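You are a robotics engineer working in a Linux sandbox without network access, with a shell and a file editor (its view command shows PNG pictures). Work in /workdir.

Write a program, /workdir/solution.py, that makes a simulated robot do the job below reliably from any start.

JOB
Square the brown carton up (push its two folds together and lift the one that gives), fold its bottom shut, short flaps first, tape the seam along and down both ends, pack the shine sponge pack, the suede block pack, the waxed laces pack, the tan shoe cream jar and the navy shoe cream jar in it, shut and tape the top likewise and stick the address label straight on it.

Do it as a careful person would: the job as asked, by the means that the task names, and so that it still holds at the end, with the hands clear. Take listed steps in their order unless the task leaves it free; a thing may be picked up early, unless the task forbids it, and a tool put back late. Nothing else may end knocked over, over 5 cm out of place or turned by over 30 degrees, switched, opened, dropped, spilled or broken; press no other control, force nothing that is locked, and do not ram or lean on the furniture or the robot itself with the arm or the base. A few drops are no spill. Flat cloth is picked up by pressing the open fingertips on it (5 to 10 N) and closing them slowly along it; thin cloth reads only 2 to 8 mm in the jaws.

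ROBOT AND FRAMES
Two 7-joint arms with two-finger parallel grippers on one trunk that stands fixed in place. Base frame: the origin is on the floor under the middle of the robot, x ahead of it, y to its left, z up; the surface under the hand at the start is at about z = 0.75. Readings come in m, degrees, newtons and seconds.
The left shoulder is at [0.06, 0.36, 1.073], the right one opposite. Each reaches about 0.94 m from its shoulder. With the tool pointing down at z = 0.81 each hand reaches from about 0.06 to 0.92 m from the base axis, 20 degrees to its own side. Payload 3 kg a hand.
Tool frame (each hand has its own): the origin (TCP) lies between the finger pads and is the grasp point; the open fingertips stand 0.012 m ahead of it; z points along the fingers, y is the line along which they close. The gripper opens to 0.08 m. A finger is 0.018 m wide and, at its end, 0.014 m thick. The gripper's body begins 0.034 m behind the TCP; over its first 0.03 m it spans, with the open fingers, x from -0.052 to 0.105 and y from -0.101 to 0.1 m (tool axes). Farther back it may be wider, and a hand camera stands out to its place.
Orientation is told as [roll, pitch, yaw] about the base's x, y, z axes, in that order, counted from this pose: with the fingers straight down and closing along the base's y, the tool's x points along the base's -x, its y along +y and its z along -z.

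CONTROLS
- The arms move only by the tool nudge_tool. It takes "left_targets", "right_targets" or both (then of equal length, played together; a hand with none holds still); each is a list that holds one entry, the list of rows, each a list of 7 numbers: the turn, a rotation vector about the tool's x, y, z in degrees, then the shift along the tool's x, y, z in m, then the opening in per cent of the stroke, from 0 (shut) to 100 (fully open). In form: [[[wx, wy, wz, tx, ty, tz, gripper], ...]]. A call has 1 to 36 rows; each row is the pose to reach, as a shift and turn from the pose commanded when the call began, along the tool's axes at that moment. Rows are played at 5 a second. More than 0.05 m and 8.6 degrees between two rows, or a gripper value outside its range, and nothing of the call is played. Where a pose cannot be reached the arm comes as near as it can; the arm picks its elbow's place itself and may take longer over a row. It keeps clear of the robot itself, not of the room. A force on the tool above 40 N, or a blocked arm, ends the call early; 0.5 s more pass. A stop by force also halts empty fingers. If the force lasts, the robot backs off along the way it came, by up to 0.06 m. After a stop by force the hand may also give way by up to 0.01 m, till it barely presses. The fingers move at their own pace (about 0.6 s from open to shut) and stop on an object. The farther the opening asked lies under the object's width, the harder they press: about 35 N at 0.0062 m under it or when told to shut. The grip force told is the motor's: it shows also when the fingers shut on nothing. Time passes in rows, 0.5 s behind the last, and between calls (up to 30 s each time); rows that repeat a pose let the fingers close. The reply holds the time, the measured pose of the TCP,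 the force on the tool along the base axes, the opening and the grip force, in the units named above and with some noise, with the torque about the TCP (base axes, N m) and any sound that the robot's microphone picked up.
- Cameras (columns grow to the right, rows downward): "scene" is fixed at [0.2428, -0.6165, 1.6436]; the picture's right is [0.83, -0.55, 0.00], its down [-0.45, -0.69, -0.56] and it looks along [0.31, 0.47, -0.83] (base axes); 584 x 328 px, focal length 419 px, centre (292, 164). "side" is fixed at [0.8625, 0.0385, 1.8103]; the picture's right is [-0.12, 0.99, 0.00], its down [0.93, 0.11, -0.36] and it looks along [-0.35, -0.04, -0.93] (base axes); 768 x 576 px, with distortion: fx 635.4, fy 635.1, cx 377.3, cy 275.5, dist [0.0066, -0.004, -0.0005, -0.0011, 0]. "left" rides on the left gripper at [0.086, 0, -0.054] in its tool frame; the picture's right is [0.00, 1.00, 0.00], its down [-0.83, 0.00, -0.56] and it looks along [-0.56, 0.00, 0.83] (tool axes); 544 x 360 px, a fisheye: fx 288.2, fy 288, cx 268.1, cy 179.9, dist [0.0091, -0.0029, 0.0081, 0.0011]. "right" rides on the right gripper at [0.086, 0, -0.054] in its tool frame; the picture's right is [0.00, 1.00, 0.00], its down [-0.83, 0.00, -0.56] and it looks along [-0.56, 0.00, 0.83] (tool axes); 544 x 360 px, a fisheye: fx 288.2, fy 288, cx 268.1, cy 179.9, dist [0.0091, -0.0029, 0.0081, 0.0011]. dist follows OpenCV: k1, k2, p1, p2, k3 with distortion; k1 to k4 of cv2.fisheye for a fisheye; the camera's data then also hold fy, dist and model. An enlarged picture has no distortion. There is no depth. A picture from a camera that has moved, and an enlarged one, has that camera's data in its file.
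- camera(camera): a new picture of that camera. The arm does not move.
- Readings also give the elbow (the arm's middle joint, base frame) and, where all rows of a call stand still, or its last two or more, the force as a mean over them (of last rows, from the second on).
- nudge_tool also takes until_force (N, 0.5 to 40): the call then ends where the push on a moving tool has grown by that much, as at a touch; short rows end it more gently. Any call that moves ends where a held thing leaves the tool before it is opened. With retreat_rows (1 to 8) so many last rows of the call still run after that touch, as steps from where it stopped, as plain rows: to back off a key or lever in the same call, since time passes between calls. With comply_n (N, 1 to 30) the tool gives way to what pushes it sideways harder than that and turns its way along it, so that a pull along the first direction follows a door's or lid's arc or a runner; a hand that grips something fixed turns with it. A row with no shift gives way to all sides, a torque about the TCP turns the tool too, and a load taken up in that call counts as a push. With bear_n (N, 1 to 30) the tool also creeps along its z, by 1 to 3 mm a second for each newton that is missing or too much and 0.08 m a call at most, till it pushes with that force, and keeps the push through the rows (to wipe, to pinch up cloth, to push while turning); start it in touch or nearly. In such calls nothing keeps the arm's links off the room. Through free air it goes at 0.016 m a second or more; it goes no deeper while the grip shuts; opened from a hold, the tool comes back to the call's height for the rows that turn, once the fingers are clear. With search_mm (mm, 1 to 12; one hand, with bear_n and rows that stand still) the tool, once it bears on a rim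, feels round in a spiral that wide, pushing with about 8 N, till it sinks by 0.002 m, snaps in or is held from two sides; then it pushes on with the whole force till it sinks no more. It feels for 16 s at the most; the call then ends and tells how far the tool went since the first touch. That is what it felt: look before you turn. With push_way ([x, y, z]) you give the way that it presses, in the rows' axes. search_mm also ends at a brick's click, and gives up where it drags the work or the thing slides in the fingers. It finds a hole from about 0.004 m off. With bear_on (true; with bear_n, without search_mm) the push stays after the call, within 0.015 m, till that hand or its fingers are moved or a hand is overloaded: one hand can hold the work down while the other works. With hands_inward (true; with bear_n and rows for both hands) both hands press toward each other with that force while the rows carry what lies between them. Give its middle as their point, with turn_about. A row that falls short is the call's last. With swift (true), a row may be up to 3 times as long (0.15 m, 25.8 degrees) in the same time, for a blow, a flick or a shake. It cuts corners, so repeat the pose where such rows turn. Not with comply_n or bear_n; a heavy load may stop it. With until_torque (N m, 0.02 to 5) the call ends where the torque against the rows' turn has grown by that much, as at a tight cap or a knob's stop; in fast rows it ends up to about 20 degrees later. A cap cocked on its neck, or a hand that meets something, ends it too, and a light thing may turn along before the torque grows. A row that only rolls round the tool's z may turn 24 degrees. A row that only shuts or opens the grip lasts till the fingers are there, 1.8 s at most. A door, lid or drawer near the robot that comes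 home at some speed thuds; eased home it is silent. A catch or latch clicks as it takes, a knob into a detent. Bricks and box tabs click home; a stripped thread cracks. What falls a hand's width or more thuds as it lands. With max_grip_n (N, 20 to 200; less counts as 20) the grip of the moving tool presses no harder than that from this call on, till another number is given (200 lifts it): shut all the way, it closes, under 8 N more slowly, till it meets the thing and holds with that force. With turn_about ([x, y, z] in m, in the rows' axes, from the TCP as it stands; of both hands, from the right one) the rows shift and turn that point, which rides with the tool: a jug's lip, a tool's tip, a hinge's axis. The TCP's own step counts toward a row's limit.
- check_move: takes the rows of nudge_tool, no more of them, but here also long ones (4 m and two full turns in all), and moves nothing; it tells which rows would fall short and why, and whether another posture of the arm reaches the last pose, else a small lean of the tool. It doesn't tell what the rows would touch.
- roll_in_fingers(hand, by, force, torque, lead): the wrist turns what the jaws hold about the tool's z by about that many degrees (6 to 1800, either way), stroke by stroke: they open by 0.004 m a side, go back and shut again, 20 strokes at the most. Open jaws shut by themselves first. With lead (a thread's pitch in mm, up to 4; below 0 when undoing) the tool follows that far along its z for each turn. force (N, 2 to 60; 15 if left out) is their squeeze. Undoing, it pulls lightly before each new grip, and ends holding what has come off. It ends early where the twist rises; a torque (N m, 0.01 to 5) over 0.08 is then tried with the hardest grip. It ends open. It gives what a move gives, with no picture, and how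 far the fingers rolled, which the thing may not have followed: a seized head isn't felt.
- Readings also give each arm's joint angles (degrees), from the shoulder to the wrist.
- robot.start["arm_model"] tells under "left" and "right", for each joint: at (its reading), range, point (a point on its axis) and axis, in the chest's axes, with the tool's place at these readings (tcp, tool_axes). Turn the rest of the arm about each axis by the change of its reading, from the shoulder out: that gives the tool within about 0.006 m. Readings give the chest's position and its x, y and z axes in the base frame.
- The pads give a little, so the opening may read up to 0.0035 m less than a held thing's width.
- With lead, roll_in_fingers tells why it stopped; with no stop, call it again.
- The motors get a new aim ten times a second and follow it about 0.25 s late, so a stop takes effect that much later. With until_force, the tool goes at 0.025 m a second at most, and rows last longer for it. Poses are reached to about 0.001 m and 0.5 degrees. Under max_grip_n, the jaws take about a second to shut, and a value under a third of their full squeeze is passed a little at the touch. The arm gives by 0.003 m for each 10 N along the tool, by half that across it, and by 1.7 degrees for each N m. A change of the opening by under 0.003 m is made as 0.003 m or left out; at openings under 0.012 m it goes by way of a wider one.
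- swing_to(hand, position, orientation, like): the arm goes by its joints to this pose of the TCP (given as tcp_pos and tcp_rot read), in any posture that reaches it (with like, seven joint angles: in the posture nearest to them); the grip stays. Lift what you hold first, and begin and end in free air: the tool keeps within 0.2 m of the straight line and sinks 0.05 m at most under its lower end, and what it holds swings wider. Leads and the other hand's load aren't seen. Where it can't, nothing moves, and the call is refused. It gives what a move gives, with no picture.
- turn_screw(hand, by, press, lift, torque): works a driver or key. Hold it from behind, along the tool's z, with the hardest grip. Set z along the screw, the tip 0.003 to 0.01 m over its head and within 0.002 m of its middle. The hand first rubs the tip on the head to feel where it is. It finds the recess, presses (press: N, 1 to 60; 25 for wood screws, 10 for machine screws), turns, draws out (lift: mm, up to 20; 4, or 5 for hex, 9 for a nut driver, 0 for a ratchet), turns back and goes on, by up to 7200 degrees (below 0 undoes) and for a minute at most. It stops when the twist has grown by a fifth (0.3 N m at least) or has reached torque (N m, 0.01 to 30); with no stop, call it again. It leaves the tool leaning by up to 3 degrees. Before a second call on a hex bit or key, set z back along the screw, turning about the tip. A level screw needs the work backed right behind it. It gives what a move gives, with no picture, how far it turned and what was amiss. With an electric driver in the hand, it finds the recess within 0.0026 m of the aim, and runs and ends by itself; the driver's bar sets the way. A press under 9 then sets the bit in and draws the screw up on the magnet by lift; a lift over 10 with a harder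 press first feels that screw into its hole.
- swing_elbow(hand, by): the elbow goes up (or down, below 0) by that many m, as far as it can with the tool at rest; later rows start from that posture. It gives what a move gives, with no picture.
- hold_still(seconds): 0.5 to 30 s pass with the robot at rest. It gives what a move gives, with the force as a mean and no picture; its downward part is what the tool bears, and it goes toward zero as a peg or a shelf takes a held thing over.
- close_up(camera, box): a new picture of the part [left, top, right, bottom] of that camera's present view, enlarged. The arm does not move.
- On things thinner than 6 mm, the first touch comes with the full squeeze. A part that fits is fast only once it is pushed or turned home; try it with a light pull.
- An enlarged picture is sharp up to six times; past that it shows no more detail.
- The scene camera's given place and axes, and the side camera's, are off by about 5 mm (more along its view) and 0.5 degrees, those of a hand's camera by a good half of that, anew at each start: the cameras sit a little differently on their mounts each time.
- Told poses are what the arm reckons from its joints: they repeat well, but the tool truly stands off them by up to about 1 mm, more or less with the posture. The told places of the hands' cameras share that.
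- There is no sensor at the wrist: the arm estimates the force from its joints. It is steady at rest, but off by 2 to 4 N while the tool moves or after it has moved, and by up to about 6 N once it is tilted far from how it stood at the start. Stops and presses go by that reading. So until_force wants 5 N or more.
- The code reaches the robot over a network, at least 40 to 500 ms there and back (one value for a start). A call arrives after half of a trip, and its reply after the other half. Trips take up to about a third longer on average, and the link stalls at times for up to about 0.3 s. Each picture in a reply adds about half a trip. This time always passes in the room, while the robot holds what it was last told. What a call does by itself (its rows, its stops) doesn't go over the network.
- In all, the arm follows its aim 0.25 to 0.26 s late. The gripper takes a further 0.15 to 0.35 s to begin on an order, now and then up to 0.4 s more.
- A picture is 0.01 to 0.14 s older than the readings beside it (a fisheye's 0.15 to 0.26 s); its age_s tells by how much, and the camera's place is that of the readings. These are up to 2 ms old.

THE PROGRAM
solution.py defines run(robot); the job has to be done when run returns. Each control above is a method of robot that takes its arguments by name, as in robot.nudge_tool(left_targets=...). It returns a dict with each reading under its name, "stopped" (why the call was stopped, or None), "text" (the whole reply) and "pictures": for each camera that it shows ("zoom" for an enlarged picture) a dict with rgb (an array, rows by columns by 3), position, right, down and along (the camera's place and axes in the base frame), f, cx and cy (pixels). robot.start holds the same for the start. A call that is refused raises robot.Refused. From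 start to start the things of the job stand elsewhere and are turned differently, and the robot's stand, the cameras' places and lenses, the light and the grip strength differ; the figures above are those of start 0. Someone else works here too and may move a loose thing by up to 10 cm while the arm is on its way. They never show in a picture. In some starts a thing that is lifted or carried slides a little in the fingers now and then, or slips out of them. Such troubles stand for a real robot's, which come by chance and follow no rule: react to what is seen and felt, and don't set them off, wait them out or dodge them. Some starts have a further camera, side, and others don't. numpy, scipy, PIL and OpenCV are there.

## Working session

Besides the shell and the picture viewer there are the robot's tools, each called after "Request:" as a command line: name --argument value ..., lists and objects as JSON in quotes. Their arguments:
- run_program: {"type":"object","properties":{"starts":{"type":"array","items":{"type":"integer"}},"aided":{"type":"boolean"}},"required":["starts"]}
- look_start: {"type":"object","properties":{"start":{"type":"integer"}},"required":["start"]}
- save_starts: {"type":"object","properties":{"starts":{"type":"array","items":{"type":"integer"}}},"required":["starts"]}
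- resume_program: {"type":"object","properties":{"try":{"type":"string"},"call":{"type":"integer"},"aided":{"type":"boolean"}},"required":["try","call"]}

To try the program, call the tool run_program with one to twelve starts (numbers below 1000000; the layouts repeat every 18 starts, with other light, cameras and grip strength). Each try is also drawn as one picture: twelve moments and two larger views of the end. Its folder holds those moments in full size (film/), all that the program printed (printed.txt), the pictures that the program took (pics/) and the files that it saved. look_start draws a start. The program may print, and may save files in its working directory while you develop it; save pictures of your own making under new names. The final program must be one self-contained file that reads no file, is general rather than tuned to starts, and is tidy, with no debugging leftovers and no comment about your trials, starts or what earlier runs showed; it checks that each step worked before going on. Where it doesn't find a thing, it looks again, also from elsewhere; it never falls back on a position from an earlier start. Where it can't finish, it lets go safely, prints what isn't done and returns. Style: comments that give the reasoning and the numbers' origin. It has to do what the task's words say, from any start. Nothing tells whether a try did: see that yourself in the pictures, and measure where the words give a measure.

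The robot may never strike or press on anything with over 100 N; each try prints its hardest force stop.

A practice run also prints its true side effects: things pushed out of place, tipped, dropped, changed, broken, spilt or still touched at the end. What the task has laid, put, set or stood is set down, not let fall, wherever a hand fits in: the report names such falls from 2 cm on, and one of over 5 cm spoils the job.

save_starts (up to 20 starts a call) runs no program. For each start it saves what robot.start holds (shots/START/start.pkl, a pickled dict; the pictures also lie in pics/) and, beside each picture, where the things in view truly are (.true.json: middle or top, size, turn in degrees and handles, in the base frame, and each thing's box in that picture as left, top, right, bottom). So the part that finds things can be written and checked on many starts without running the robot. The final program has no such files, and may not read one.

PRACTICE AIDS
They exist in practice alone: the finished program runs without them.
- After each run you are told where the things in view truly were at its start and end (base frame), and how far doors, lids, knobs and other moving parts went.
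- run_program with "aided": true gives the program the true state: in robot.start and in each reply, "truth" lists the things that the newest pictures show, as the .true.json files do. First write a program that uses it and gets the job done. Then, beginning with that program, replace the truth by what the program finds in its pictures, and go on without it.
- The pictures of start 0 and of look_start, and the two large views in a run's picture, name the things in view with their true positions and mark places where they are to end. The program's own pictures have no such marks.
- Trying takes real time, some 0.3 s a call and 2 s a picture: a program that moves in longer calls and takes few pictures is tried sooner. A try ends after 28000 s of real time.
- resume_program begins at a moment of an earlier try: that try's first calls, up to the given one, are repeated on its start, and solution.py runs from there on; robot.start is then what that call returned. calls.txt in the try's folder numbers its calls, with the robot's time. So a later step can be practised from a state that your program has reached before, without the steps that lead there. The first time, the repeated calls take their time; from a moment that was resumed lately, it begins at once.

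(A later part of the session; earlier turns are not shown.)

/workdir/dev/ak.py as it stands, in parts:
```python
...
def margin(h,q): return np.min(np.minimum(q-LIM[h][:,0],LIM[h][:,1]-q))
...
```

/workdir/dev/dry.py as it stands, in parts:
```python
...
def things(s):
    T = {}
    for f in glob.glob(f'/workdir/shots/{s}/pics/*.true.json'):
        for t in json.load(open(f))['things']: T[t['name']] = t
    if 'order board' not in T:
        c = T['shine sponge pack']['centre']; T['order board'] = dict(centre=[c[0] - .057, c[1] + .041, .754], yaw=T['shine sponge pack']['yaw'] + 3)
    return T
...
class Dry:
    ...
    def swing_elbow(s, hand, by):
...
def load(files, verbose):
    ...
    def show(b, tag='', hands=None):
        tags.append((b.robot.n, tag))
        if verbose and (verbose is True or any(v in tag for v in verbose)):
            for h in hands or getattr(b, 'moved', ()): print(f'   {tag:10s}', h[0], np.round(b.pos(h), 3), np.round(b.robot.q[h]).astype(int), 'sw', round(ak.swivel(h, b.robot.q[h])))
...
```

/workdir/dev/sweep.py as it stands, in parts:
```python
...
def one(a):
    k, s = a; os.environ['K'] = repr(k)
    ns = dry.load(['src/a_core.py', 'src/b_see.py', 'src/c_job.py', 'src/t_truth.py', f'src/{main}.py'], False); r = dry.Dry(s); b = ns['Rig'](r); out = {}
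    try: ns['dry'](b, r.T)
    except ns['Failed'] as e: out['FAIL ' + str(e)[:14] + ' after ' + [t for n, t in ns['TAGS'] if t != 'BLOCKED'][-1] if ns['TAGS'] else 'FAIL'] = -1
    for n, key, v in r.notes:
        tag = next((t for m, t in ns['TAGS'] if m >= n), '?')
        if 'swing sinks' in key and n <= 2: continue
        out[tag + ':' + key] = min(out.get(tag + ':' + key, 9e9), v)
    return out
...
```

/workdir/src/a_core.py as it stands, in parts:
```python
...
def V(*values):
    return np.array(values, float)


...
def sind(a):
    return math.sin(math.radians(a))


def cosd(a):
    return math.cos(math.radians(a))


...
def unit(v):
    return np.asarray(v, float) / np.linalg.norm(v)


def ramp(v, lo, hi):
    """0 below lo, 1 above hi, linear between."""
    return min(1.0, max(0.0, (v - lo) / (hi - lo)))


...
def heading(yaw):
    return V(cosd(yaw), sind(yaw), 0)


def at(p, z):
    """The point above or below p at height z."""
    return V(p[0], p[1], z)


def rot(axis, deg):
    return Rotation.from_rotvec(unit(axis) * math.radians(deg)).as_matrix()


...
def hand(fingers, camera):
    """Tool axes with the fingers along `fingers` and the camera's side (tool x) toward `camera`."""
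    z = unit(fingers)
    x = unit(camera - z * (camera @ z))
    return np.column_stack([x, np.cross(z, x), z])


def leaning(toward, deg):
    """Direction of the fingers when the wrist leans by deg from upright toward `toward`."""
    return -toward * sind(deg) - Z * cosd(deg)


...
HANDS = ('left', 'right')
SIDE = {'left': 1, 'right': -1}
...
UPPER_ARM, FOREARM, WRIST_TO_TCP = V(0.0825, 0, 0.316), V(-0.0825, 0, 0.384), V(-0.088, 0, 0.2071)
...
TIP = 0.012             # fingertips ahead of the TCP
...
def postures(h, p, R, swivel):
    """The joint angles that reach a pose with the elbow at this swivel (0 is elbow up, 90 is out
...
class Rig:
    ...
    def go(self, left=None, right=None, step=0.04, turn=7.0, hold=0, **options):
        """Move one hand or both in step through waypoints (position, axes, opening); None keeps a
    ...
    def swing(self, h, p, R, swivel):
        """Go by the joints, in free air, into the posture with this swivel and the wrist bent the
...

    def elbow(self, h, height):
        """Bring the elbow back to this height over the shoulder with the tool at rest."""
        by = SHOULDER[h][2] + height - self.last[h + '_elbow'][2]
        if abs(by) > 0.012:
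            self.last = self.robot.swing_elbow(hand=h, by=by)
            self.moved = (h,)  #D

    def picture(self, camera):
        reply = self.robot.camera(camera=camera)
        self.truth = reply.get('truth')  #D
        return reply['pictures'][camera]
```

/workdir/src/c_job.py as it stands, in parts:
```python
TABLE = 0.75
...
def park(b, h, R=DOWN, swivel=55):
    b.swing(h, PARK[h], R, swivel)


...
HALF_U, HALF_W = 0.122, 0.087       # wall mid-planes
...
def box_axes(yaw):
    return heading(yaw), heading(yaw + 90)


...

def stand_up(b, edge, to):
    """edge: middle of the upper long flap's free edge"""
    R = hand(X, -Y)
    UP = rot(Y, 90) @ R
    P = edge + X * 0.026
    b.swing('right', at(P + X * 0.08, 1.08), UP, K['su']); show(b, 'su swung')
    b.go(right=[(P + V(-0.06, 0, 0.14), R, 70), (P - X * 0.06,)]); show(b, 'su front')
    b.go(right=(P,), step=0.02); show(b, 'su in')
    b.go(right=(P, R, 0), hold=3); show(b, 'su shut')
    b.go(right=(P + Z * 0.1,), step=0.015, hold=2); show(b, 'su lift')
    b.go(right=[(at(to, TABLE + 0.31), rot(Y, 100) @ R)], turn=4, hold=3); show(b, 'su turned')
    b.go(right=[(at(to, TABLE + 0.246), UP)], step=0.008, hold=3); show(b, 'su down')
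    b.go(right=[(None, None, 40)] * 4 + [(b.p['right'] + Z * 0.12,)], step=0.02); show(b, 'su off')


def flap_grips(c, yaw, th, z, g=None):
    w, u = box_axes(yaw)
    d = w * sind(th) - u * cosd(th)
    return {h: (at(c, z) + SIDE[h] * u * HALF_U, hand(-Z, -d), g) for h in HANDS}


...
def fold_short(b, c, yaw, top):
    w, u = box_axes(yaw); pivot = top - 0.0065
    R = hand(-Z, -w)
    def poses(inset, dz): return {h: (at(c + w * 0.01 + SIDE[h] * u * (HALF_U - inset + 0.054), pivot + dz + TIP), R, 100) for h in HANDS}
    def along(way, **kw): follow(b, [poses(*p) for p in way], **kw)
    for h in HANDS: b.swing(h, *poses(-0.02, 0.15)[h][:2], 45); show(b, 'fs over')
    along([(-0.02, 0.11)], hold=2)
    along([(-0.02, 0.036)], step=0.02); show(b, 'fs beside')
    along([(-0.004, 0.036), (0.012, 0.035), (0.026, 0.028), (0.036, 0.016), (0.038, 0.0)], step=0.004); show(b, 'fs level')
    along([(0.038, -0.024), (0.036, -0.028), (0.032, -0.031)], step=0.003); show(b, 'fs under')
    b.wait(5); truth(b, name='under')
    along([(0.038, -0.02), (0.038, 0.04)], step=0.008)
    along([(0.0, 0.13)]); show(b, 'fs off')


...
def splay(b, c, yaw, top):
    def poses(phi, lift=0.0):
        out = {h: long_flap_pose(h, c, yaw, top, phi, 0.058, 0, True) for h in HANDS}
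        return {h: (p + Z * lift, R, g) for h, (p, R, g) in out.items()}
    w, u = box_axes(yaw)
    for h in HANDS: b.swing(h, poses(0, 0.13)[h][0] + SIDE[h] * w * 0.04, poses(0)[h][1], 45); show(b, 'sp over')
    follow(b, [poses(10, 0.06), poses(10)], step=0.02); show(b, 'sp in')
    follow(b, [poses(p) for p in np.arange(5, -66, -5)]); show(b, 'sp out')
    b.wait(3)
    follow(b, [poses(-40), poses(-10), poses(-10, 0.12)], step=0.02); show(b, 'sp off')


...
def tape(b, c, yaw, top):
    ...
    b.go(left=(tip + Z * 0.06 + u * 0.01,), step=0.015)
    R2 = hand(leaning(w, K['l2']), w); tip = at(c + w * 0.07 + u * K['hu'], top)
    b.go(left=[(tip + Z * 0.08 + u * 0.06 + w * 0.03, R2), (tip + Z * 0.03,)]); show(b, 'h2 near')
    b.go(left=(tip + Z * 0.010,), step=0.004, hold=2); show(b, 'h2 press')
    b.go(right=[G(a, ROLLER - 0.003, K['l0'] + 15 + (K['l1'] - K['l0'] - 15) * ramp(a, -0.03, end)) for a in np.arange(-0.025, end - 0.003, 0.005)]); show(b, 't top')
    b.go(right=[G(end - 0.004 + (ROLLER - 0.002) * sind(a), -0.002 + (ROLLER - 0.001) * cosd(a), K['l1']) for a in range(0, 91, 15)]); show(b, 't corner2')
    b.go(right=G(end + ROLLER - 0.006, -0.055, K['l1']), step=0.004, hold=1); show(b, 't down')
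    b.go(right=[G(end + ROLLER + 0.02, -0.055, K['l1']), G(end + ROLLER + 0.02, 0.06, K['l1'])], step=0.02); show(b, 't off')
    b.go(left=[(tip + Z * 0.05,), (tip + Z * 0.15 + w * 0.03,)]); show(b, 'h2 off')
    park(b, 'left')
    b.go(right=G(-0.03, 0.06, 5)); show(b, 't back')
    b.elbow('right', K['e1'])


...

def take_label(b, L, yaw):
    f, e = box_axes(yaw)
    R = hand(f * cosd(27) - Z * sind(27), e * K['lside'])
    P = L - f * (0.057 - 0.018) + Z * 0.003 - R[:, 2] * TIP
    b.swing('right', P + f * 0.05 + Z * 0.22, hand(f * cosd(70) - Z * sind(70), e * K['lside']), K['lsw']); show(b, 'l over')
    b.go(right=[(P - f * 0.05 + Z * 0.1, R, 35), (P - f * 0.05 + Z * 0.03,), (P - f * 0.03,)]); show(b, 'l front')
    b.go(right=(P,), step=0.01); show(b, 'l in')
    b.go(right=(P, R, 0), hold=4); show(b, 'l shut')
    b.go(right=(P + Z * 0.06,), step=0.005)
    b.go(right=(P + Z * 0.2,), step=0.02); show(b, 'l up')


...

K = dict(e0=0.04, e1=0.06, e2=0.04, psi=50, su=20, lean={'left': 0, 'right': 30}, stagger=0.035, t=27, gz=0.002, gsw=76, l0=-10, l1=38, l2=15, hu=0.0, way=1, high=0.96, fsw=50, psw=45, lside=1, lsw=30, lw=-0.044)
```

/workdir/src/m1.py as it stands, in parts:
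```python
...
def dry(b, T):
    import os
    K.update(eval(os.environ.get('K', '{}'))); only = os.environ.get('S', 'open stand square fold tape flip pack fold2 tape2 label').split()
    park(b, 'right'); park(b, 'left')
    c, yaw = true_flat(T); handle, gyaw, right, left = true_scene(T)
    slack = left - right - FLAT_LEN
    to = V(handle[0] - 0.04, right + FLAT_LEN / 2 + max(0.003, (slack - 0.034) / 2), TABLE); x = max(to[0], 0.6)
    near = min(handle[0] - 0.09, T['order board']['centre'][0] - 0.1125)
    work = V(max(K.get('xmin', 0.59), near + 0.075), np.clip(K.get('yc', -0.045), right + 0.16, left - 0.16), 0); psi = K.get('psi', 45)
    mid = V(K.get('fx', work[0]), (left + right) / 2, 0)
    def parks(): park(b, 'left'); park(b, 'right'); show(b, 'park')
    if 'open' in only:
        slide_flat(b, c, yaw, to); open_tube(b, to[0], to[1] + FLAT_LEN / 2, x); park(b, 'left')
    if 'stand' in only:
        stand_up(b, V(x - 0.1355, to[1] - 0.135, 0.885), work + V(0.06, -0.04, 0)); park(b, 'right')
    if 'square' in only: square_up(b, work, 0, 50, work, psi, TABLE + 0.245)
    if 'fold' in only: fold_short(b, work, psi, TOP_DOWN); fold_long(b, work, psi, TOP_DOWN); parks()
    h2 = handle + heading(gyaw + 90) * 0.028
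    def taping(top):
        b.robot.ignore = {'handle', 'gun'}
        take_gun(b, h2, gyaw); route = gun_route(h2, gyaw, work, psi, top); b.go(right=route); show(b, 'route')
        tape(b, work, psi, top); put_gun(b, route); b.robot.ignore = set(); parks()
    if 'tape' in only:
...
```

```bash
cd /workdir; S='tape tape2' python3 dev/dry.py m1 13 'g shut,t ,route' | cut -c1-110 | head -22; S='stand' python3 dev/dry.py m1 1,5 'su' | cut -c1-110; S='flip' K="dict(fsw=40)" python3 dev/dry.py m1 14 'f ,y t' | cut -c1-110
```

```text
   g shut     r [ 0.645 -0.348  0.791] [ -76   83   71  125 -118   53 -125] sw 76
   route      r [ 0.778 -0.203  1.151] [-58  74  91 102 -52  27 -14] sw 77
   t near     r [ 0.756 -0.184  1.066] [-59  87  89 108 -74  26  -4] sw 87
   t wall     r [ 0.74  -0.171  1.066] [-59  86  89 110 -77  24   0] sw 85
   t up       r [ 0.74  -0.171  1.117] [-59  83  93 109 -73  28   1] sw 86
   t corner   r [ 0.693 -0.131  1.142] [-61  71  92 116 -89  22  13] sw 74
   t half     r [ 0.624 -0.073  1.142] [ -60   77   98  125 -106   31   31] sw 80
   t top      r [0.429 0.09  1.121] [ -41   64  106  141 -133   66   52] sw 66
   t corner2  r [0.418 0.1   1.106] [ -38   63  104  142 -135   68   54] sw 65
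   t down     r [0.418 0.1   1.053] [ -36   63   97  143 -141   68   59] sw 64
   t off      r [0.398 0.116 1.168] [ -36   62  112  138 -126   72   50] sw 65
   t back     r [ 0.624 -0.073  1.191] [ -56   89  108  124 -105   46   24] sw 95
   g shut     r [ 0.645 -0.348  0.791] [ -76   83   71  125 -118   53 -125] sw 76
   route      r [ 0.778 -0.203  1.066] [-58  80  85 105 -59  22 -14] sw 79
   t near     r [ 0.756 -0.184  0.981] [-57  82  76 108 -65  12 -12] sw 76
   t wall     r [ 0.74  -0.171  0.981] [-56  79  74 111 -67   8  -7] sw 72
   t up       r [ 0.74  -0.171  1.032] [-58  76  79 112 -65  12  -6] sw 73
   t corner   r [ 0.693 -0.131  1.057] [-44  40  56 115 -81 -16  25] sw 32
   t half     r [ 0.624 -0.074  1.057] [-34  24  52 133 -42 -27   1] sw 18
   t top      r [0.427 0.095 1.04 ] [133  44 -82 147   0 -32   7] sw -43
   t corner2  r [0.415 0.105 1.025] [134  49 -81 147   0 -32  12] sw -48
   t down     r [0.412 0.108 0.974] [131  56 -73 145   7 -32  14] sw -53
   su swung   r [ 0.571 -0.271  1.08 ] [-93  19 108 123 -20  65 -65] sw 20
   su front   r [ 0.43  -0.271  0.885] [ -72  -35  122  170 -132   73  116] sw -33
   su in      r [ 0.49  -0.271  0.885] [ -81  -40  121  162 -140   70  118] sw -37
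   su shut    r [ 0.49  -0.271  0.885] [ -81  -40  121  162 -140   70  118] sw -37
   su lift    r [ 0.49  -0.271  0.985] [ -48  -35   80  167 -151   56  111] sw -34
 1 t=25 n=8 su swung: r swing sinks -0.103; su swung: l swing sinks -0.132; su front: r limit j4 0.500; su fro
   su swung   r [ 0.571 -0.112  1.08 ] [-51  18  83 113 -20  66 -50] sw 20
   su front   r [ 0.43  -0.112  0.885] [-101  -20  159  156 -121   81   89] sw -7
   su in      r [ 0.49  -0.112  0.885] [-106  -23  155  150 -128   77   89] sw -10
   su shut    r [ 0.49  -0.112  0.885] [-106  -23  155  150 -128   77   89] sw -10
   su lift    r [ 0.49  -0.112  0.985] [-105   -1  150  156 -132   73   73] sw 0
   su turned  r [ 0.65  -0.065  1.06 ] [-131  -30  149   81   18   83  -74] sw -15
   su down    r [ 0.65  -0.065  0.996] [-126  -27  148   98   16   60  -73] sw -14
   su off     r [ 0.65  -0.065  1.116] [-126  -22  147   86   12   75  -71] sw -13
 5 t=34 n=11 su swung: r swing sinks -0.128; su swung: l swing sinks -0.155 
   y turned   l [0.651 0.06  0.917] [-28  63  75  96 -64  74 -30] sw 60
   y turned   r [ 0.651 -0.202  0.917] [-41  42  63 110 -45  57 -47] sw 37
   f over     l [0.651 0.098 1.017] [-48  42  72 114   3  38 -77] sw 40
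   f over     r [ 0.651 -0.24   1.017] [-66  41  76 116   5  48 -89] sw 40
   f beside   l [0.651 0.08  0.857] [-35  55  57 113  -3  24 -83] sw 44
   f beside   r [ 0.651 -0.222  0.857] [-52  53  60 118  -1  33 -93] sw 44
   f clamp    l [0.651 0.065 0.857] [-32  56  57 112  -3  23 -82] sw 44
   f clamp    r [ 0.651 -0.207  0.857] [-50  53  59 118  -1  32 -92] sw 44
   f lift     l [0.651 0.065 0.897] [-35  52  60 113  -1  26 -80] sw 43
   f lift     r [ 0.651 -0.207  0.897] [-53  50  63 118   0  35 -91] sw 43
   f level    l [0.651 0.063 0.962] [ -52   82   79  115    6   27 -100] sw 78
   f level    r [ 0.651 -0.205  0.962] [ -67   76   77  117   12   43 -106] sw 71
   f roll 90  l [0.651 0.062 0.96 ] [-49  75  74 112  40  36 -36] sw 69
   f roll 90  r [ 0.651 -0.204  0.96 ] [-61  65  67 113  41  54 -37] sw 57
   f roll 180 l [0.651 0.063 0.962] [-40  53  63 111  56  42  50] sw 45
   f roll 180 r [ 0.651 -0.205  0.962] [-52  46  57 113  53  59  49] sw 37
   f low      l [0.651 0.065 0.865] [-30  53  52 109  49  34  53] sw 39
   f low      r [ 0.651 -0.207  0.865] [-42  47  48 113  45  47  50] sw 33
   f down     l [0.651 0.065 0.845] [-29  55  51 108  49  33  52] sw 40
   f down     r [ 0.651 -0.207  0.845] [-41  50  47 112  44  46  49] sw 34
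   f off      l [0.651 0.147 1.05 ] [-27  16  43 110  23  52  91] sw 11
   f off      r [ 0.651 -0.289  1.05 ] [-43  13  44 112  24  60  79] sw 10
14 t=101 n=36 y over: r swing sinks -0.122; y over: l swing sinks -0.153; park: l swing sinks -0.046; park: r 
```

```bash
cd /workdir; python3 - <<'E'
s=open('src/a_core.py').read()
old=s[s.index("    def elbow(self, h, height)"):s.index("    def picture(")]
s=s.replace(old,'''    def elbow(self, h, joint2):
        """With the tool at rest, raise or lower the elbow till joint 2 reads about this (90 is level)."""
        by = UPPER_ARM[2] * (cosd(joint2) - cosd(abs(self.last[h + '_joint angles'][1])))
        if abs(by) > 0.012:
            self.last = self.robot.swing_elbow(hand=h, by=by)
            self.moved = (h,)  #D

''')
open('src/a_core.py','w').write(s)
s=open('src/c_job.py').read()
s=s.replace("e0=0.04, e1=0.06, e2=0.04","e0=93, e1=88, e2=88, sh='right', sy=-20")
old=s[s.index("def stand_up"):s.index("def flap_grips")]
s=s.replace(old,'''def stand_up(b, edge, to):
    """edge: middle of the upper long flap's free edge"""
    h = K['sh']
    R = hand(heading(K['sy']), SIDE[h] * Y * K.get('sc', 1))
    UP = rot(Y, 90) @ R
    P = edge + X * 0.026; ahead = R[:, 2]
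    b.swing(h, at(P + X * 0.08, 1.08), UP, K['su']); show(b, 'su swung')
    b.go(**{h: [(P + V(-0.04, 0, 0.1), R, 70), (P - X * 0.052,)]}); show(b, 'su front')
    b.go(**{h: (P,)}, step=0.02); show(b, 'su in')
    b.go(**{h: (P, R, 0)}, hold=3); show(b, 'su shut')
    b.go(**{h: (P + Z * 0.1,)}, step=0.015, hold=2); show(b, 'su lift')
    b.go(**{h: [(at(to, TABLE + 0.31), rot(Y, 100) @ R)]}, turn=4, hold=3); show(b, 'su turned')
    b.go(**{h: [(at(to, TABLE + 0.246), UP)]}, step=0.008, hold=3); show(b, 'su down')
    b.go(**{h: [(None, None, 40)] * 4 + [(b.p[h] + Z * 0.12,)]}, step=0.02); show(b, 'su off')


''')
open('src/c_job.py','w').write(s)
s=open('src/m1.py').read()
s=s.replace("V(x - 0.1355, to[1] - 0.135, 0.885), work + V(0.06, -0.04, 0)); park(b, 'right')","V(x - 0.1355, to[1] - 0.135 + 0.055, 0.885), work + V(0.065, 0, 0)); parks()").replace("x = max(to[0], 0.6)\n    near","x = max(to[0], K.get('tx', 0.6))\n    near")
open('src/m1.py','w').write(s)
E
export W=300; python3 dev/sweep.py m1 'tape tape2' 13,4,16,11,7 "dict(psi=[42,46,50],e0=[93],e1=[85,92])"; python3 dev/sweep.py m1 'stand' 1,5,16,11,4,0 "dict(sh=['left','right'],su=[30,60],sy=[0,-25],sc=[1,-1])" 8
```

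```text
26 {'psi': 50, 'e1': 85} | t near:r limit j2 0.5 x5; t wall:r limit j2 0.6 x5; t up:r limit j2 1.32 x5; gp near:r limit j2 1.92 x5; gp down:r limit j2 1.16 [13,16,7]; gp off:r limit j2 1.16 [13,16,7]
28 {'psi': 50, 'e1': 92} | t near:r limit j2 0.5 x5; t wall:r limit j2 0.6 x5; t up:r limit j2 1.32 x5; gp near:r limit j2 0.5 x5; gp down:r limit j2 0.5 [13,4,16,7]; gp off:r limit j2 0.5 [13,4,16,7]
38 {'psi': 46, 'e1': 85} | t near:r limit j2 0.5 x5; t wall:r limit j2 0.61 x5; t up:r limit j2 1.42 x5; gp near:r limit j2 1.79 x5; gp down:r limit j2 1.53 [13,16,7]; gp off:r limit j2 1.53 [13,16,7]; h2 off:arms -0.00714 [16]; h2 off:l SHORT -0.00243 [16]
38 {'psi': 46, 'e1': 92} | t near:r limit j2 0.5 x5; t wall:r limit j2 0.61 x5; t up:r limit j2 1.42 x5; gp near:r limit j2 0.5 x5; gp down:r limit j2 0.5 [13,16,7]; gp off:r limit j2 0.5 [13,16,7]; h2 off:arms -0.00714 [16]; h2 off:l SHORT -0.00243 [16]
40 {'psi': 42, 'e1': 85} | t near:r limit j2 0.5 x5; t wall:r limit j2 0.568 x5; t up:r limit j2 1.05 x5; gp near:r limit j2 1.45 x5; gp down:r limit j2 1.51 [13,16,7]; gp off:r limit j2 1.51 [13,16,7]; t off:arms 0.00465 [16]; h2 off:arms -0.0347 [16]; h2 off:l SHORT -0.0113 [16]; t back:arms 0.00109 [16]
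40 {'psi': 42, 'e1': 92} | t near:r limit j2 0.5 x5; t wall:r limit j2 0.568 x5; t up:r limit j2 1.05 x5; gp near:r limit j2 0.5 x5; gp down:r limit j2 0.5 [13,16,7]; gp off:r limit j2 0.5 [13,16,7]; t off:arms 0.00465 [16]; h2 off:arms -0.0347 [16]; h2 off:l SHORT -0.0113 [16]; t back:arms 0.00109 [16]
5 {'sh': 'right', 'su': 60, 'sy': 0, 'sc': 1} | su front:r limit j4 0.5 [1]; su front:r limit j5 0.5 [16]; su in:r limit j5 0.5 [16]; su shut:r limit j5 0.5 [16]; su lift:r limit j5 1.78 [16]
8 {'sh': 'right', 'su': 30, 'sy': 0, 'sc': 1} | su front:r limit j4 0.575 [1]; su turned:r fast -33 [16]; su turned:r limit j3 1.2 [16]; su down:r limit j3 1.79 [16]; park:r swing off -0.199 [16]
15 {'sh': 'left', 'su': 60, 'sy': -25, 'sc': 1} | su front:l limit j5 0.5 [5,11,4]; su in:l limit j5 0.5 [5,11,4,0]; su shut:l limit j5 0.5 [5,11,4,0]; su lift:l limit j5 1.57 [5,11,4,0]
20 {'sh': 'left', 'su': 30, 'sy': -25, 'sc': 1} | su front:l fast -43.7 [5,11,4]; su turned:l fast -30.9 [5,11]
30 {'sh': 'left', 'su': 60, 'sy': 0, 'sc': 1} | FAIL -1 [16]
31 {'sh': 'left', 'su': 30, 'sy': 0, 'sc': 1} | park:l swing sinks -0.076 [1]; FAIL -1 [16]
38 {'sh': 'right', 'su': 30, 'sy': -25, 'sc': 1} | FAIL a move did not after su lift -1 [16]; BLOCKED:r SHORT -0.0262 [16]
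38 {'sh': 'right', 'su': 60, 'sy': -25, 'sc': 1} | FAIL a move did not after su lift -1 [16]; BLOCKED:r SHORT -0.0266 [16]
```

```bash
cd /workdir; python3 - <<'E'
s=open('src/c_job.py').read()
s=s.replace("e0=93, e1=88, e2=88, sh='right', sy=-20","e0=88, e1=86, e2=86, sh='right', sy=0, fsc=1").replace("su=20","su=50").replace("fsw=50","fsw=40")
old=s[s.index("    R = hand(-Z, -w)\n    def poses(inset"):s.index("    def along(way")]
s=s.replace(old,'''    R = {'left': hand(-Z, w * K['fsc']), 'right': hand(leaning(-w, 16 * ramp(c[0], 0.6, 0.66)), -w)}
    def poses(inset, dz): return {h: (at(c + SIDE[h] * u * (HALF_U - inset + 0.054), pivot + dz) - R[h][:, 2] * TIP, R[h], 100) for h in HANDS}
''').replace("poses(-0.02, 0.15)[h]","poses(-0.02, 0.14)[h]")
s=s.replace("+ SIDE[h] * w * 0.04, poses(0)[h][1], 45)","+ SIDE[h] * w * 0.06, poses(0)[h][1], 45)")
s=s.replace("b.go(left=[(tip + Z * 0.05,), (tip + Z * 0.15 + w * 0.03,)])","b.go(left=[(tip + Z * 0.04,), (tip + Z * 0.07 + Y * 0.12,)])")
open('src/c_job.py','w').write(s)
s=open('src/m1.py').read()
s=s.replace("right + 0.16, left - 0.16), 0); psi","right + 0.175, left - 0.16), 0); psi").replace("K.get('xmin', 0.59)","K.get('xmin', 0.58)")
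open('src/m1.py','w').write(s)
E
export W=400; python3 dev/sweep.py m1 'fold fold2' 1,5,16,11,4,14 "dict(fsc=[1,-1])"; python3 dev/sweep.py m1 'stand square' all "dict(su=[45],sy=[0,10])" 8; python3 dev/sweep.py m1 'pack' 1,5,16,11,4,14 "dict(psw=[20,50])"; python3 dev/sweep.py m1 'label' 1,5,16,11,4,14 "dict(lsw=[0,40,80],lside=[1,-1])"
```

```text
12 {'fsc': 1} | fs beside:r hits leaflet -0.0015 [5,4]; fs level:r hits leaflet -0.00151 [5,4]; fs under:r hits gun 0.00135 [5]; fs off:r hits gun 0.00421 [5]
34 {'fsc': -1} | fs level:l limit j7 0.5 x6; fs under:l limit j7 0.5 x6; fs off:l limit j7 0.892 x6; fs beside:l limit j7 2.07 [5,16,11,14]; fs beside:r hits leaflet -0.0015 [5,4]; fs level:r hits leaflet -0.00151 [5,4]; fs under:r hits gun 0.00135 [5]; fs off:r hits gun 0.00421 [5]
6 {'sy': 0} | su front:r limit j4 0.5 [1]; park:r swing off -0.184 [12]; su front:r limit j5 0.5 [16]; su in:r limit j5 0.5 [16]; su shut:r limit j5 0.5 [16]; su lift:r limit j5 1.78 [16]
232 {'sy': 10} | su front:r limit j5 0.5 [1,16]; su front:r fast -66.7 [1,16]; su front:r limit j3 0.5 [1,16]; su front:r SHORT -0.0146 [1,16]; su in:r limit j3 1.96 [1]; su lift:r limit j5 0.5 [1,13,16,17]; su lift:r fast -45.9 [1]; su lift:r limit j3 0.5 [1]; su lift:r SHORT -0.00688 [1]; su turned:r limit j3 0.5 [1]; su down:r limit j3 0.581 [1]; su off:r limit j3 0.828 [1]; FAIL a move did not after su lift -1
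10 {'psw': 50} | p over:l swing sinks -0.0774 [1,16]; p shut:l limit j7 0.5 [5,11,4,14]; p above:l limit j7 0.675 [5,11,4,14]
11 {'psw': 20} | p shut:l limit j7 0.5 [1,5,4]; p above:l limit j7 1.01 [1,5,4]; p over:l swing sinks -0.0533 [16]; p above:l fast -34.5 [4]
81 {'lsw': 80, 'lside': -1} | l front:r limit j2 0.5 x5; l in:r limit j2 0.5 x5; l shut:r limit j2 0.5 x5; l up:r limit j2 0.805 x5; FAIL a move did not after l over -1 [5]; BLOCKED:r limit j4 0.5 [5]; BLOCKED:r fast -42.6 [5]; BLOCKED:r limit j2 0.5 [5]; BLOCKED:r SHORT -0.0293 [5]; l front:r limit j5 0.884 [11]; l front:r SHORT -0.0232 [11]; l shut:r SHORT -0.0191 [11]
238 {'lsw': 40, 'lside': -1} | FAIL a move did not after l up -1 [1]; l front:r fast -51.1 [1,11,14]; l front:r limit j6 0.5 [1]; l front:r SHORT -0.0232 [1,11]; l in:r limit j6 0.5 [1]; l in:r SHORT -0.00522 [1]; l shut:r limit j6 0.5 [1]; l shut:r SHORT -0.0193 [1,11]; l up:r limit j6 0.5 [1]; BLOCKED:r limit j6 0.5 [1,16,4]; BLOCKED:r fast -48.8 [1,5,16]; BLOCKED:r limit j1 0.5 [1]; BLOCKED:r limit j3 0.5 [1]; BLOCKED:r SHOR
299 {'lsw': 40, 'lside': 1} | FAIL a move did not after l up -1 [1]; l front:r fast -51.1 [1]; l front:r limit j6 0.5 [1]; l front:r SHORT -0.023 [1]; l in:r limit j6 0.5 [1]; l in:r SHORT -0.00522 [1]; l shut:r limit j6 0.5 [1]; l shut:r SHORT -0.0193 [1]; l up:r limit j6 0.5 [1]; BLOCKED:r limit j6 0.5 x5; BLOCKED:r fast -124 x5; BLOCKED:r limit j1 0.5 [1,5]; BLOCKED:r limit j3 0.5 [1]; BLOCKED:r SHORT -0.152 x6; FAIL a move
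300 {'lsw': 80, 'lside': 1} | FAIL a move did not after l up -1 [1,4]; l front:r limit j7 2.45 [1,4]; l front:r limit j2 0.5 [1,4]; l front:r SHORT -0.0172 [1]; l in:r limit j2 0.5 [1,4]; l in:r SHORT -0.0115 [1,4]; l shut:r limit j2 0.5 [1,4]; l shut:r SHORT -0.0245 [1,4]; l up:r limit j7 0.5 [1,4]; BLOCKED:r limit j2 0.5 [1,5,16,4]; BLOCKED:r fast -124 [1,5,4,14]; BLOCKED:r SHORT -0.431 x5; FAIL a move did not after l over -
350 {'lsw': 0, 'lside': -1} | FAIL a move did not after l up -1 [1,16,11,14]; l front:r limit j6 0.5 [1]; l front:r SHORT -0.027 [1,11,4]; l in:r limit j6 0.5 [1]; l in:r SHORT -0.00522 [1]; l shut:r limit j6 0.5 [1]; l shut:r SHORT -0.0193 [1,11,4]; l up:r limit j6 0.5 [1]; BLOCKED:r limit j6 0.5 [1,16,11,14]; BLOCKED:r fast -37.7 [1]; BLOCKED:r limit j1 0.5 [1]; BLOCKED:r limit j3 0.5 [1]; BLOCKED:r SHORT -0.152 x5; FAIL a m
352 {'lsw': 0, 'lside': 1} | FAIL a move did not after l up -1 x5; l front:r limit j6 0.5 [1]; l front:r SHORT -0.023 [1,5]; l in:r limit j6 0.5 [1]; l in:r SHORT -0.00522 [1]; l shut:r limit j6 0.5 [1]; l shut:r SHORT -0.0193 [1]; l up:r limit j6 0.5 [1]; BLOCKED:r limit j6 0.5 [1]; BLOCKED:r fast -98.2 [1,16,11,14]; BLOCKED:r limit j1 0.5 [1]; BLOCKED:r limit j3 0.5 [1]; BLOCKED:r SHORT -0.152 x6; l over:r hits handle -0.02
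```

```bash
cd /workdir; cat > tmp/t6.py <<'E'
import sys; sys.path.insert(0,'dev')
import dry, ak, numpy as np
ns=dry.load(['src/a_core.py','src/c_job.py'],False); globals().update({k:v for k,v in ns.items() if not k.startswith('__')})
def table(h,p,R):
    out=[]
    for sw in range(-100,121,20):
        L=[q for q in postures(h,p,R,sw) if (q[1]>0)==(sw>=0) or True]
        if L:
            q=max(L,key=lambda q:min(ak.margin(h,q),abs(q[5])+5)); out.append(f"{sw}:{ak.margin(h,q):.0f}({q[4]:.0f},{q[5]:.0f},{q[6]:.0f})")
    return ' '.join(out)
if __name__=='__main__':
  for s in (4,5,1,11,16):
    T=dry.things(s); L=V(*T['address label']['centre'])
    for pitch in (27,42):
      for side in (1,-1):
        R=hand(X*cosd(pitch)-Z*sind(pitch),Y*side); P=L-X*0.065
        print(s,L[:2],pitch,side,table('right',P,R))
E
python3 tmp/t6.py
```

```text
4 [ 0.505 -0.476] 27 1 -20:7(157,64,-68) 0:10(153,56,-86) 20:12(152,46,-105) 40:9(155,37,-127)
4 [ 0.505 -0.476] 27 -1 -20:7(157,64,112) 0:10(153,56,94) 20:12(152,46,75) 40:9(155,37,53)
4 [ 0.505 -0.476] 42 1 -80:6(158,71,-6) -60:9(152,63,-22) -40:11(148,53,-39) -20:13(148,43,-57) 0:11(153,32,-80)
4 [ 0.505 -0.476] 42 -1 -80:6(158,71,-186) -60:7(152,63,-202) 0:11(153,32,100) 80:12(-152,33,-35)
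5 [ 0.506 -0.399] 27 1 
5 [ 0.506 -0.399] 27 -1 
5 [ 0.506 -0.399] 42 1 -60:5(159,50,-14) -40:4(160,43,-35) 80:4(-160,43,-199)
5 [ 0.506 -0.399] 42 -1 -60:5(159,50,-194) 80:4(-160,43,-19) 100:5(-159,50,-39)
1 [ 0.597 -0.584] 27 1 -60:6(158,79,-32) -40:14(150,70,-47) -20:20(144,60,-62) 0:24(140,48,-77) 20:23(141,36,-94) 40:17(147,24,-117)
1 [ 0.597 -0.584] 27 -1 0:16(140,48,103) 20:23(141,36,86) 40:17(147,24,63)
1 [ 0.597 -0.584] 42 1 -80:16(148,78,-10) -60:24(140,67,-23) -40:29(135,55,-36) -20:32(132,41,-49) 0:30(134,28,-66) 20:20(144,15,-92)
1 [ 0.597 -0.584] 42 -1 -80:16(148,78,-190) -60:6(140,67,-203) 0:5(134,28,114) 20:20(144,15,88) 60:21(-143,15,-26) 80:13(-134,28,-51)
11 [ 0.671 -0.406] 27 1 
11 [ 0.671 -0.406] 27 -1 
11 [ 0.671 -0.406] 42 1 -80:15(149,55,10) -60:17(147,45,-7) -40:15(149,35,-26) -20:9(155,26,-50) 40:8(-156,26,-157) 60:15(-149,35,-181) 80:9(-147,45,-200)
11 [ 0.671 -0.406] 42 -1 -80:15(149,55,-170) -60:17(147,45,-187) 40:8(-156,26,23) 60:15(-149,35,-1) 80:15(-147,45,-20)
16 [ 0.725 -0.565] 27 1 -60:5(159,64,-25) -40:11(153,56,-40) -20:15(149,47,-56) 0:17(147,38,-73) 20:14(150,28,-94) 40:5(159,20,-122)
16 [ 0.725 -0.565] 27 -1 -60:4(159,64,-205) 0:12(147,38,107) 20:14(150,28,86) 40:5(159,20,58)
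16 [ 0.725 -0.565] 42 1 -80:14(145,66,0) -60:26(138,56,-12) -40:31(133,44,-25) -20:33(131,31,-38) 0:31(133,18,-57) 20:13(151,6,-91) 40:13(-151,6,-173)
16 [ 0.725 -0.565] 42 -1 -80:14(145,66,-180) -60:17(138,56,-192) -40:4(133,44,-205) 20:13(151,6,89) 40:13(-151,6,7) 60:28(-134,18,-28) 80:11(-131,30,-46)
```

```bash
cd /workdir; python3 - <<'E'
s=open('src/c_job.py').read()
old=s[s.index("def take_label"):s.index("K = dict(")]
s=s.replace(old,'''def label_hand(ahead, pitch):
    """Pads on a plane that slopes down along `ahead` by pitch; the fingers are skewed within that plane."""
    along, left = ahead * cosd(pitch) - Z * sind(pitch), np.cross(Z, ahead)
    return hand(along * cosd(K['skew']) + left * sind(K['skew']), left * K['lside'])


def take_label(b, L, yaw):
    f, e = box_axes(yaw)
    R = label_hand(f, K['lp'])
    P = L - f * (0.057 - 0.015) + Z * 0.003 - R[:, 2] * TIP
    b.swing('right', P - f * 0.02 + Z * 0.2, R, K['lsw']); show(b, 'l over')
    b.go(right=[(P - f * 0.04 + Z * 0.05, R, 35), (P - f * 0.03,)]); show(b, 'l front')
    b.go(right=(P,), step=0.01); show(b, 'l in')
    b.go(right=(P, R, 0), hold=4); show(b, 'l shut')
    b.go(right=(P + Z * 0.06,), step=0.005)
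    b.go(right=(P + Z * 0.2,), step=0.02); show(b, 'l up')


def lay_label(b, c, yaw, top):
    w, u = box_axes(yaw); d = u * K['ld']
    mid = at(c + w * K['lw'], top); far = mid + d * 0.06
    def pose(back, h, pitch):
        R = label_hand(d, pitch)
        return (far - d * back + Z * h - R[:, 2] * TIP, R)
    p, R = pose(0.065, 0.18, 35)
    b.go(right=[((p + b.p['right']) / 2, label_hand(unit(d + X), K['lmid'])), (p, R), pose(0.065, 0.09, 35)], step=0.025, turn=5); show(b, 'l above')
    b.go(right=[pose(0.068, 0.068, 35), pose(0.078, 0.05, 42), pose(0.086, 0.032, 52), pose(0.09, 0.016, 62)], step=0.004); show(b, 'l down')
    b.go(right=(None, None, 20), hold=4)
    b.go(right=[(b.p['right'] - d * 0.025 + Z * 0.004,)], step=0.004)
    b.go(right=(b.p['right'] + Z * 0.06,), step=0.01); show(b, 'l off')


''').replace("K = dict(","K = dict(skew=40, lp=33, ld=-1, lmid=45, ")
open('src/c_job.py','w').write(s)
E
export W=200; time python3 dev/sweep.py m1 'label' 1,5,16,11,4 "dict(skew=[-40,40],ld=[1,-1],lsw=[0,45,80],lside=[1,-1])" 6
```

```text
32 {'skew': -40, 'ld': -1, 'lsw': 45, 'lside': 1} | FAIL -1 [5]; l over:r swing sinks -0.117 [4]; l front:r limit j4 2.71 [4]
32 {'skew': -40, 'ld': -1, 'lsw': 45, 'lside': -1} | FAIL -1 [5]; l over:r swing sinks -0.117 [4]; l front:r limit j4 2.71 [4]
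54 {'skew': 40, 'ld': -1, 'lsw': 0, 'lside': 1} | l over:r swing off -0.364 x5; l over:r swing sinks -0.286 x5; l above:r limit j5 0.5 [1,16]; l down:r limit j5 0.5 [1,16,4]; l over:r hits handle -0.00798 [5,4]; l over:r hits table -0.0189 [5,4]; par
70 {'skew': -40, 'ld': -1, 'lsw': 80, 'lside': 1} | l front:r limit j5 0.5 [1,16]; l in:r limit j5 0.756 [1,16]; l shut:r limit j5 1.23 [1,16]; l up:r limit j5 1.68 [1,16]; FAIL -1 [5,4]; l down:r limit j2 1.28 [11]; l off:r limit j2 0.768 [11]
70 {'skew': -40, 'ld': -1, 'lsw': 80, 'lside': -1} | l front:r limit j5 0.5 [1,16]; l in:r limit j5 0.756 [1,16]; l shut:r limit j5 1.23 [1,16]; l up:r limit j5 1.68 [1,16]; FAIL -1 [5,4]; l down:r limit j2 1.28 [11]; l off:r limit j2 0.768 [11]
112 {'skew': -40, 'ld': 1, 'lsw': 80, 'lside': -1} | FAIL a move did not after l up -1 [1]; l front:r limit j5 0.5 [1,16]; l in:r limit j5 0.756 [1,16]; l shut:r limit j5 1.23 [1,16]; l up:r limit j5 1.68 [1,16]; BLOCKED:r limit j6 0.5 [1]; BLOCKED:r li
real	0m26.556s
user	0m51.558s
sys	0m0.310s
```

```bash
cd /workdir; python3 - <<'E'
s=open('src/c_job.py').read()
s=s.replace("b.swing('right', P - f * 0.02 + Z * 0.2, R, K['lsw'])","b.swing('right', P + f * 0.05 + Z * 0.19, label_hand(f, K['lo']), K['lsw'])").replace("K = dict(skew=40,","K = dict(lo=70, skew=-45,")
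s=s.replace("b.go(right=(P + Z * 0.2,), step=0.02); show(b, 'l up')","b.go(right=(P + Z * 0.15 + f * 0.03, label_hand(f, K['lmid'])), step=0.02); show(b, 'l up')")
open('src/c_job.py','w').write(s)
E
export W=220; time python3 dev/sweep.py m1 'label' 1,5,16,11,4,14 "dict(skew=[-35,-50],lsw=[0,30,60],lside=[1,-1],lo=[50,80])" 6
```

```text
1 {'skew': -50, 'lsw': 30, 'lside': 1, 'lo': 50} | l front:r limit j4 2.34 [4]
1 {'skew': -50, 'lsw': 30, 'lside': -1, 'lo': 50} | l front:r limit j4 2.34 [4]
1 {'skew': -50, 'lsw': 30, 'lside': -1, 'lo': 80} | l front:r limit j4 1.52 [4]
1 {'skew': -50, 'lsw': 60, 'lside': 1, 'lo': 50} | l front:r limit j4 0.5 [4]
1 {'skew': -50, 'lsw': 60, 'lside': -1, 'lo': 50} | l front:r limit j4 0.5 [4]
1 {'skew': -50, 'lsw': 60, 'lside': -1, 'lo': 80} | l front:r limit j4 0.5 [4]
real	0m34.097s
user	1m6.842s
sys	0m0.330s
```

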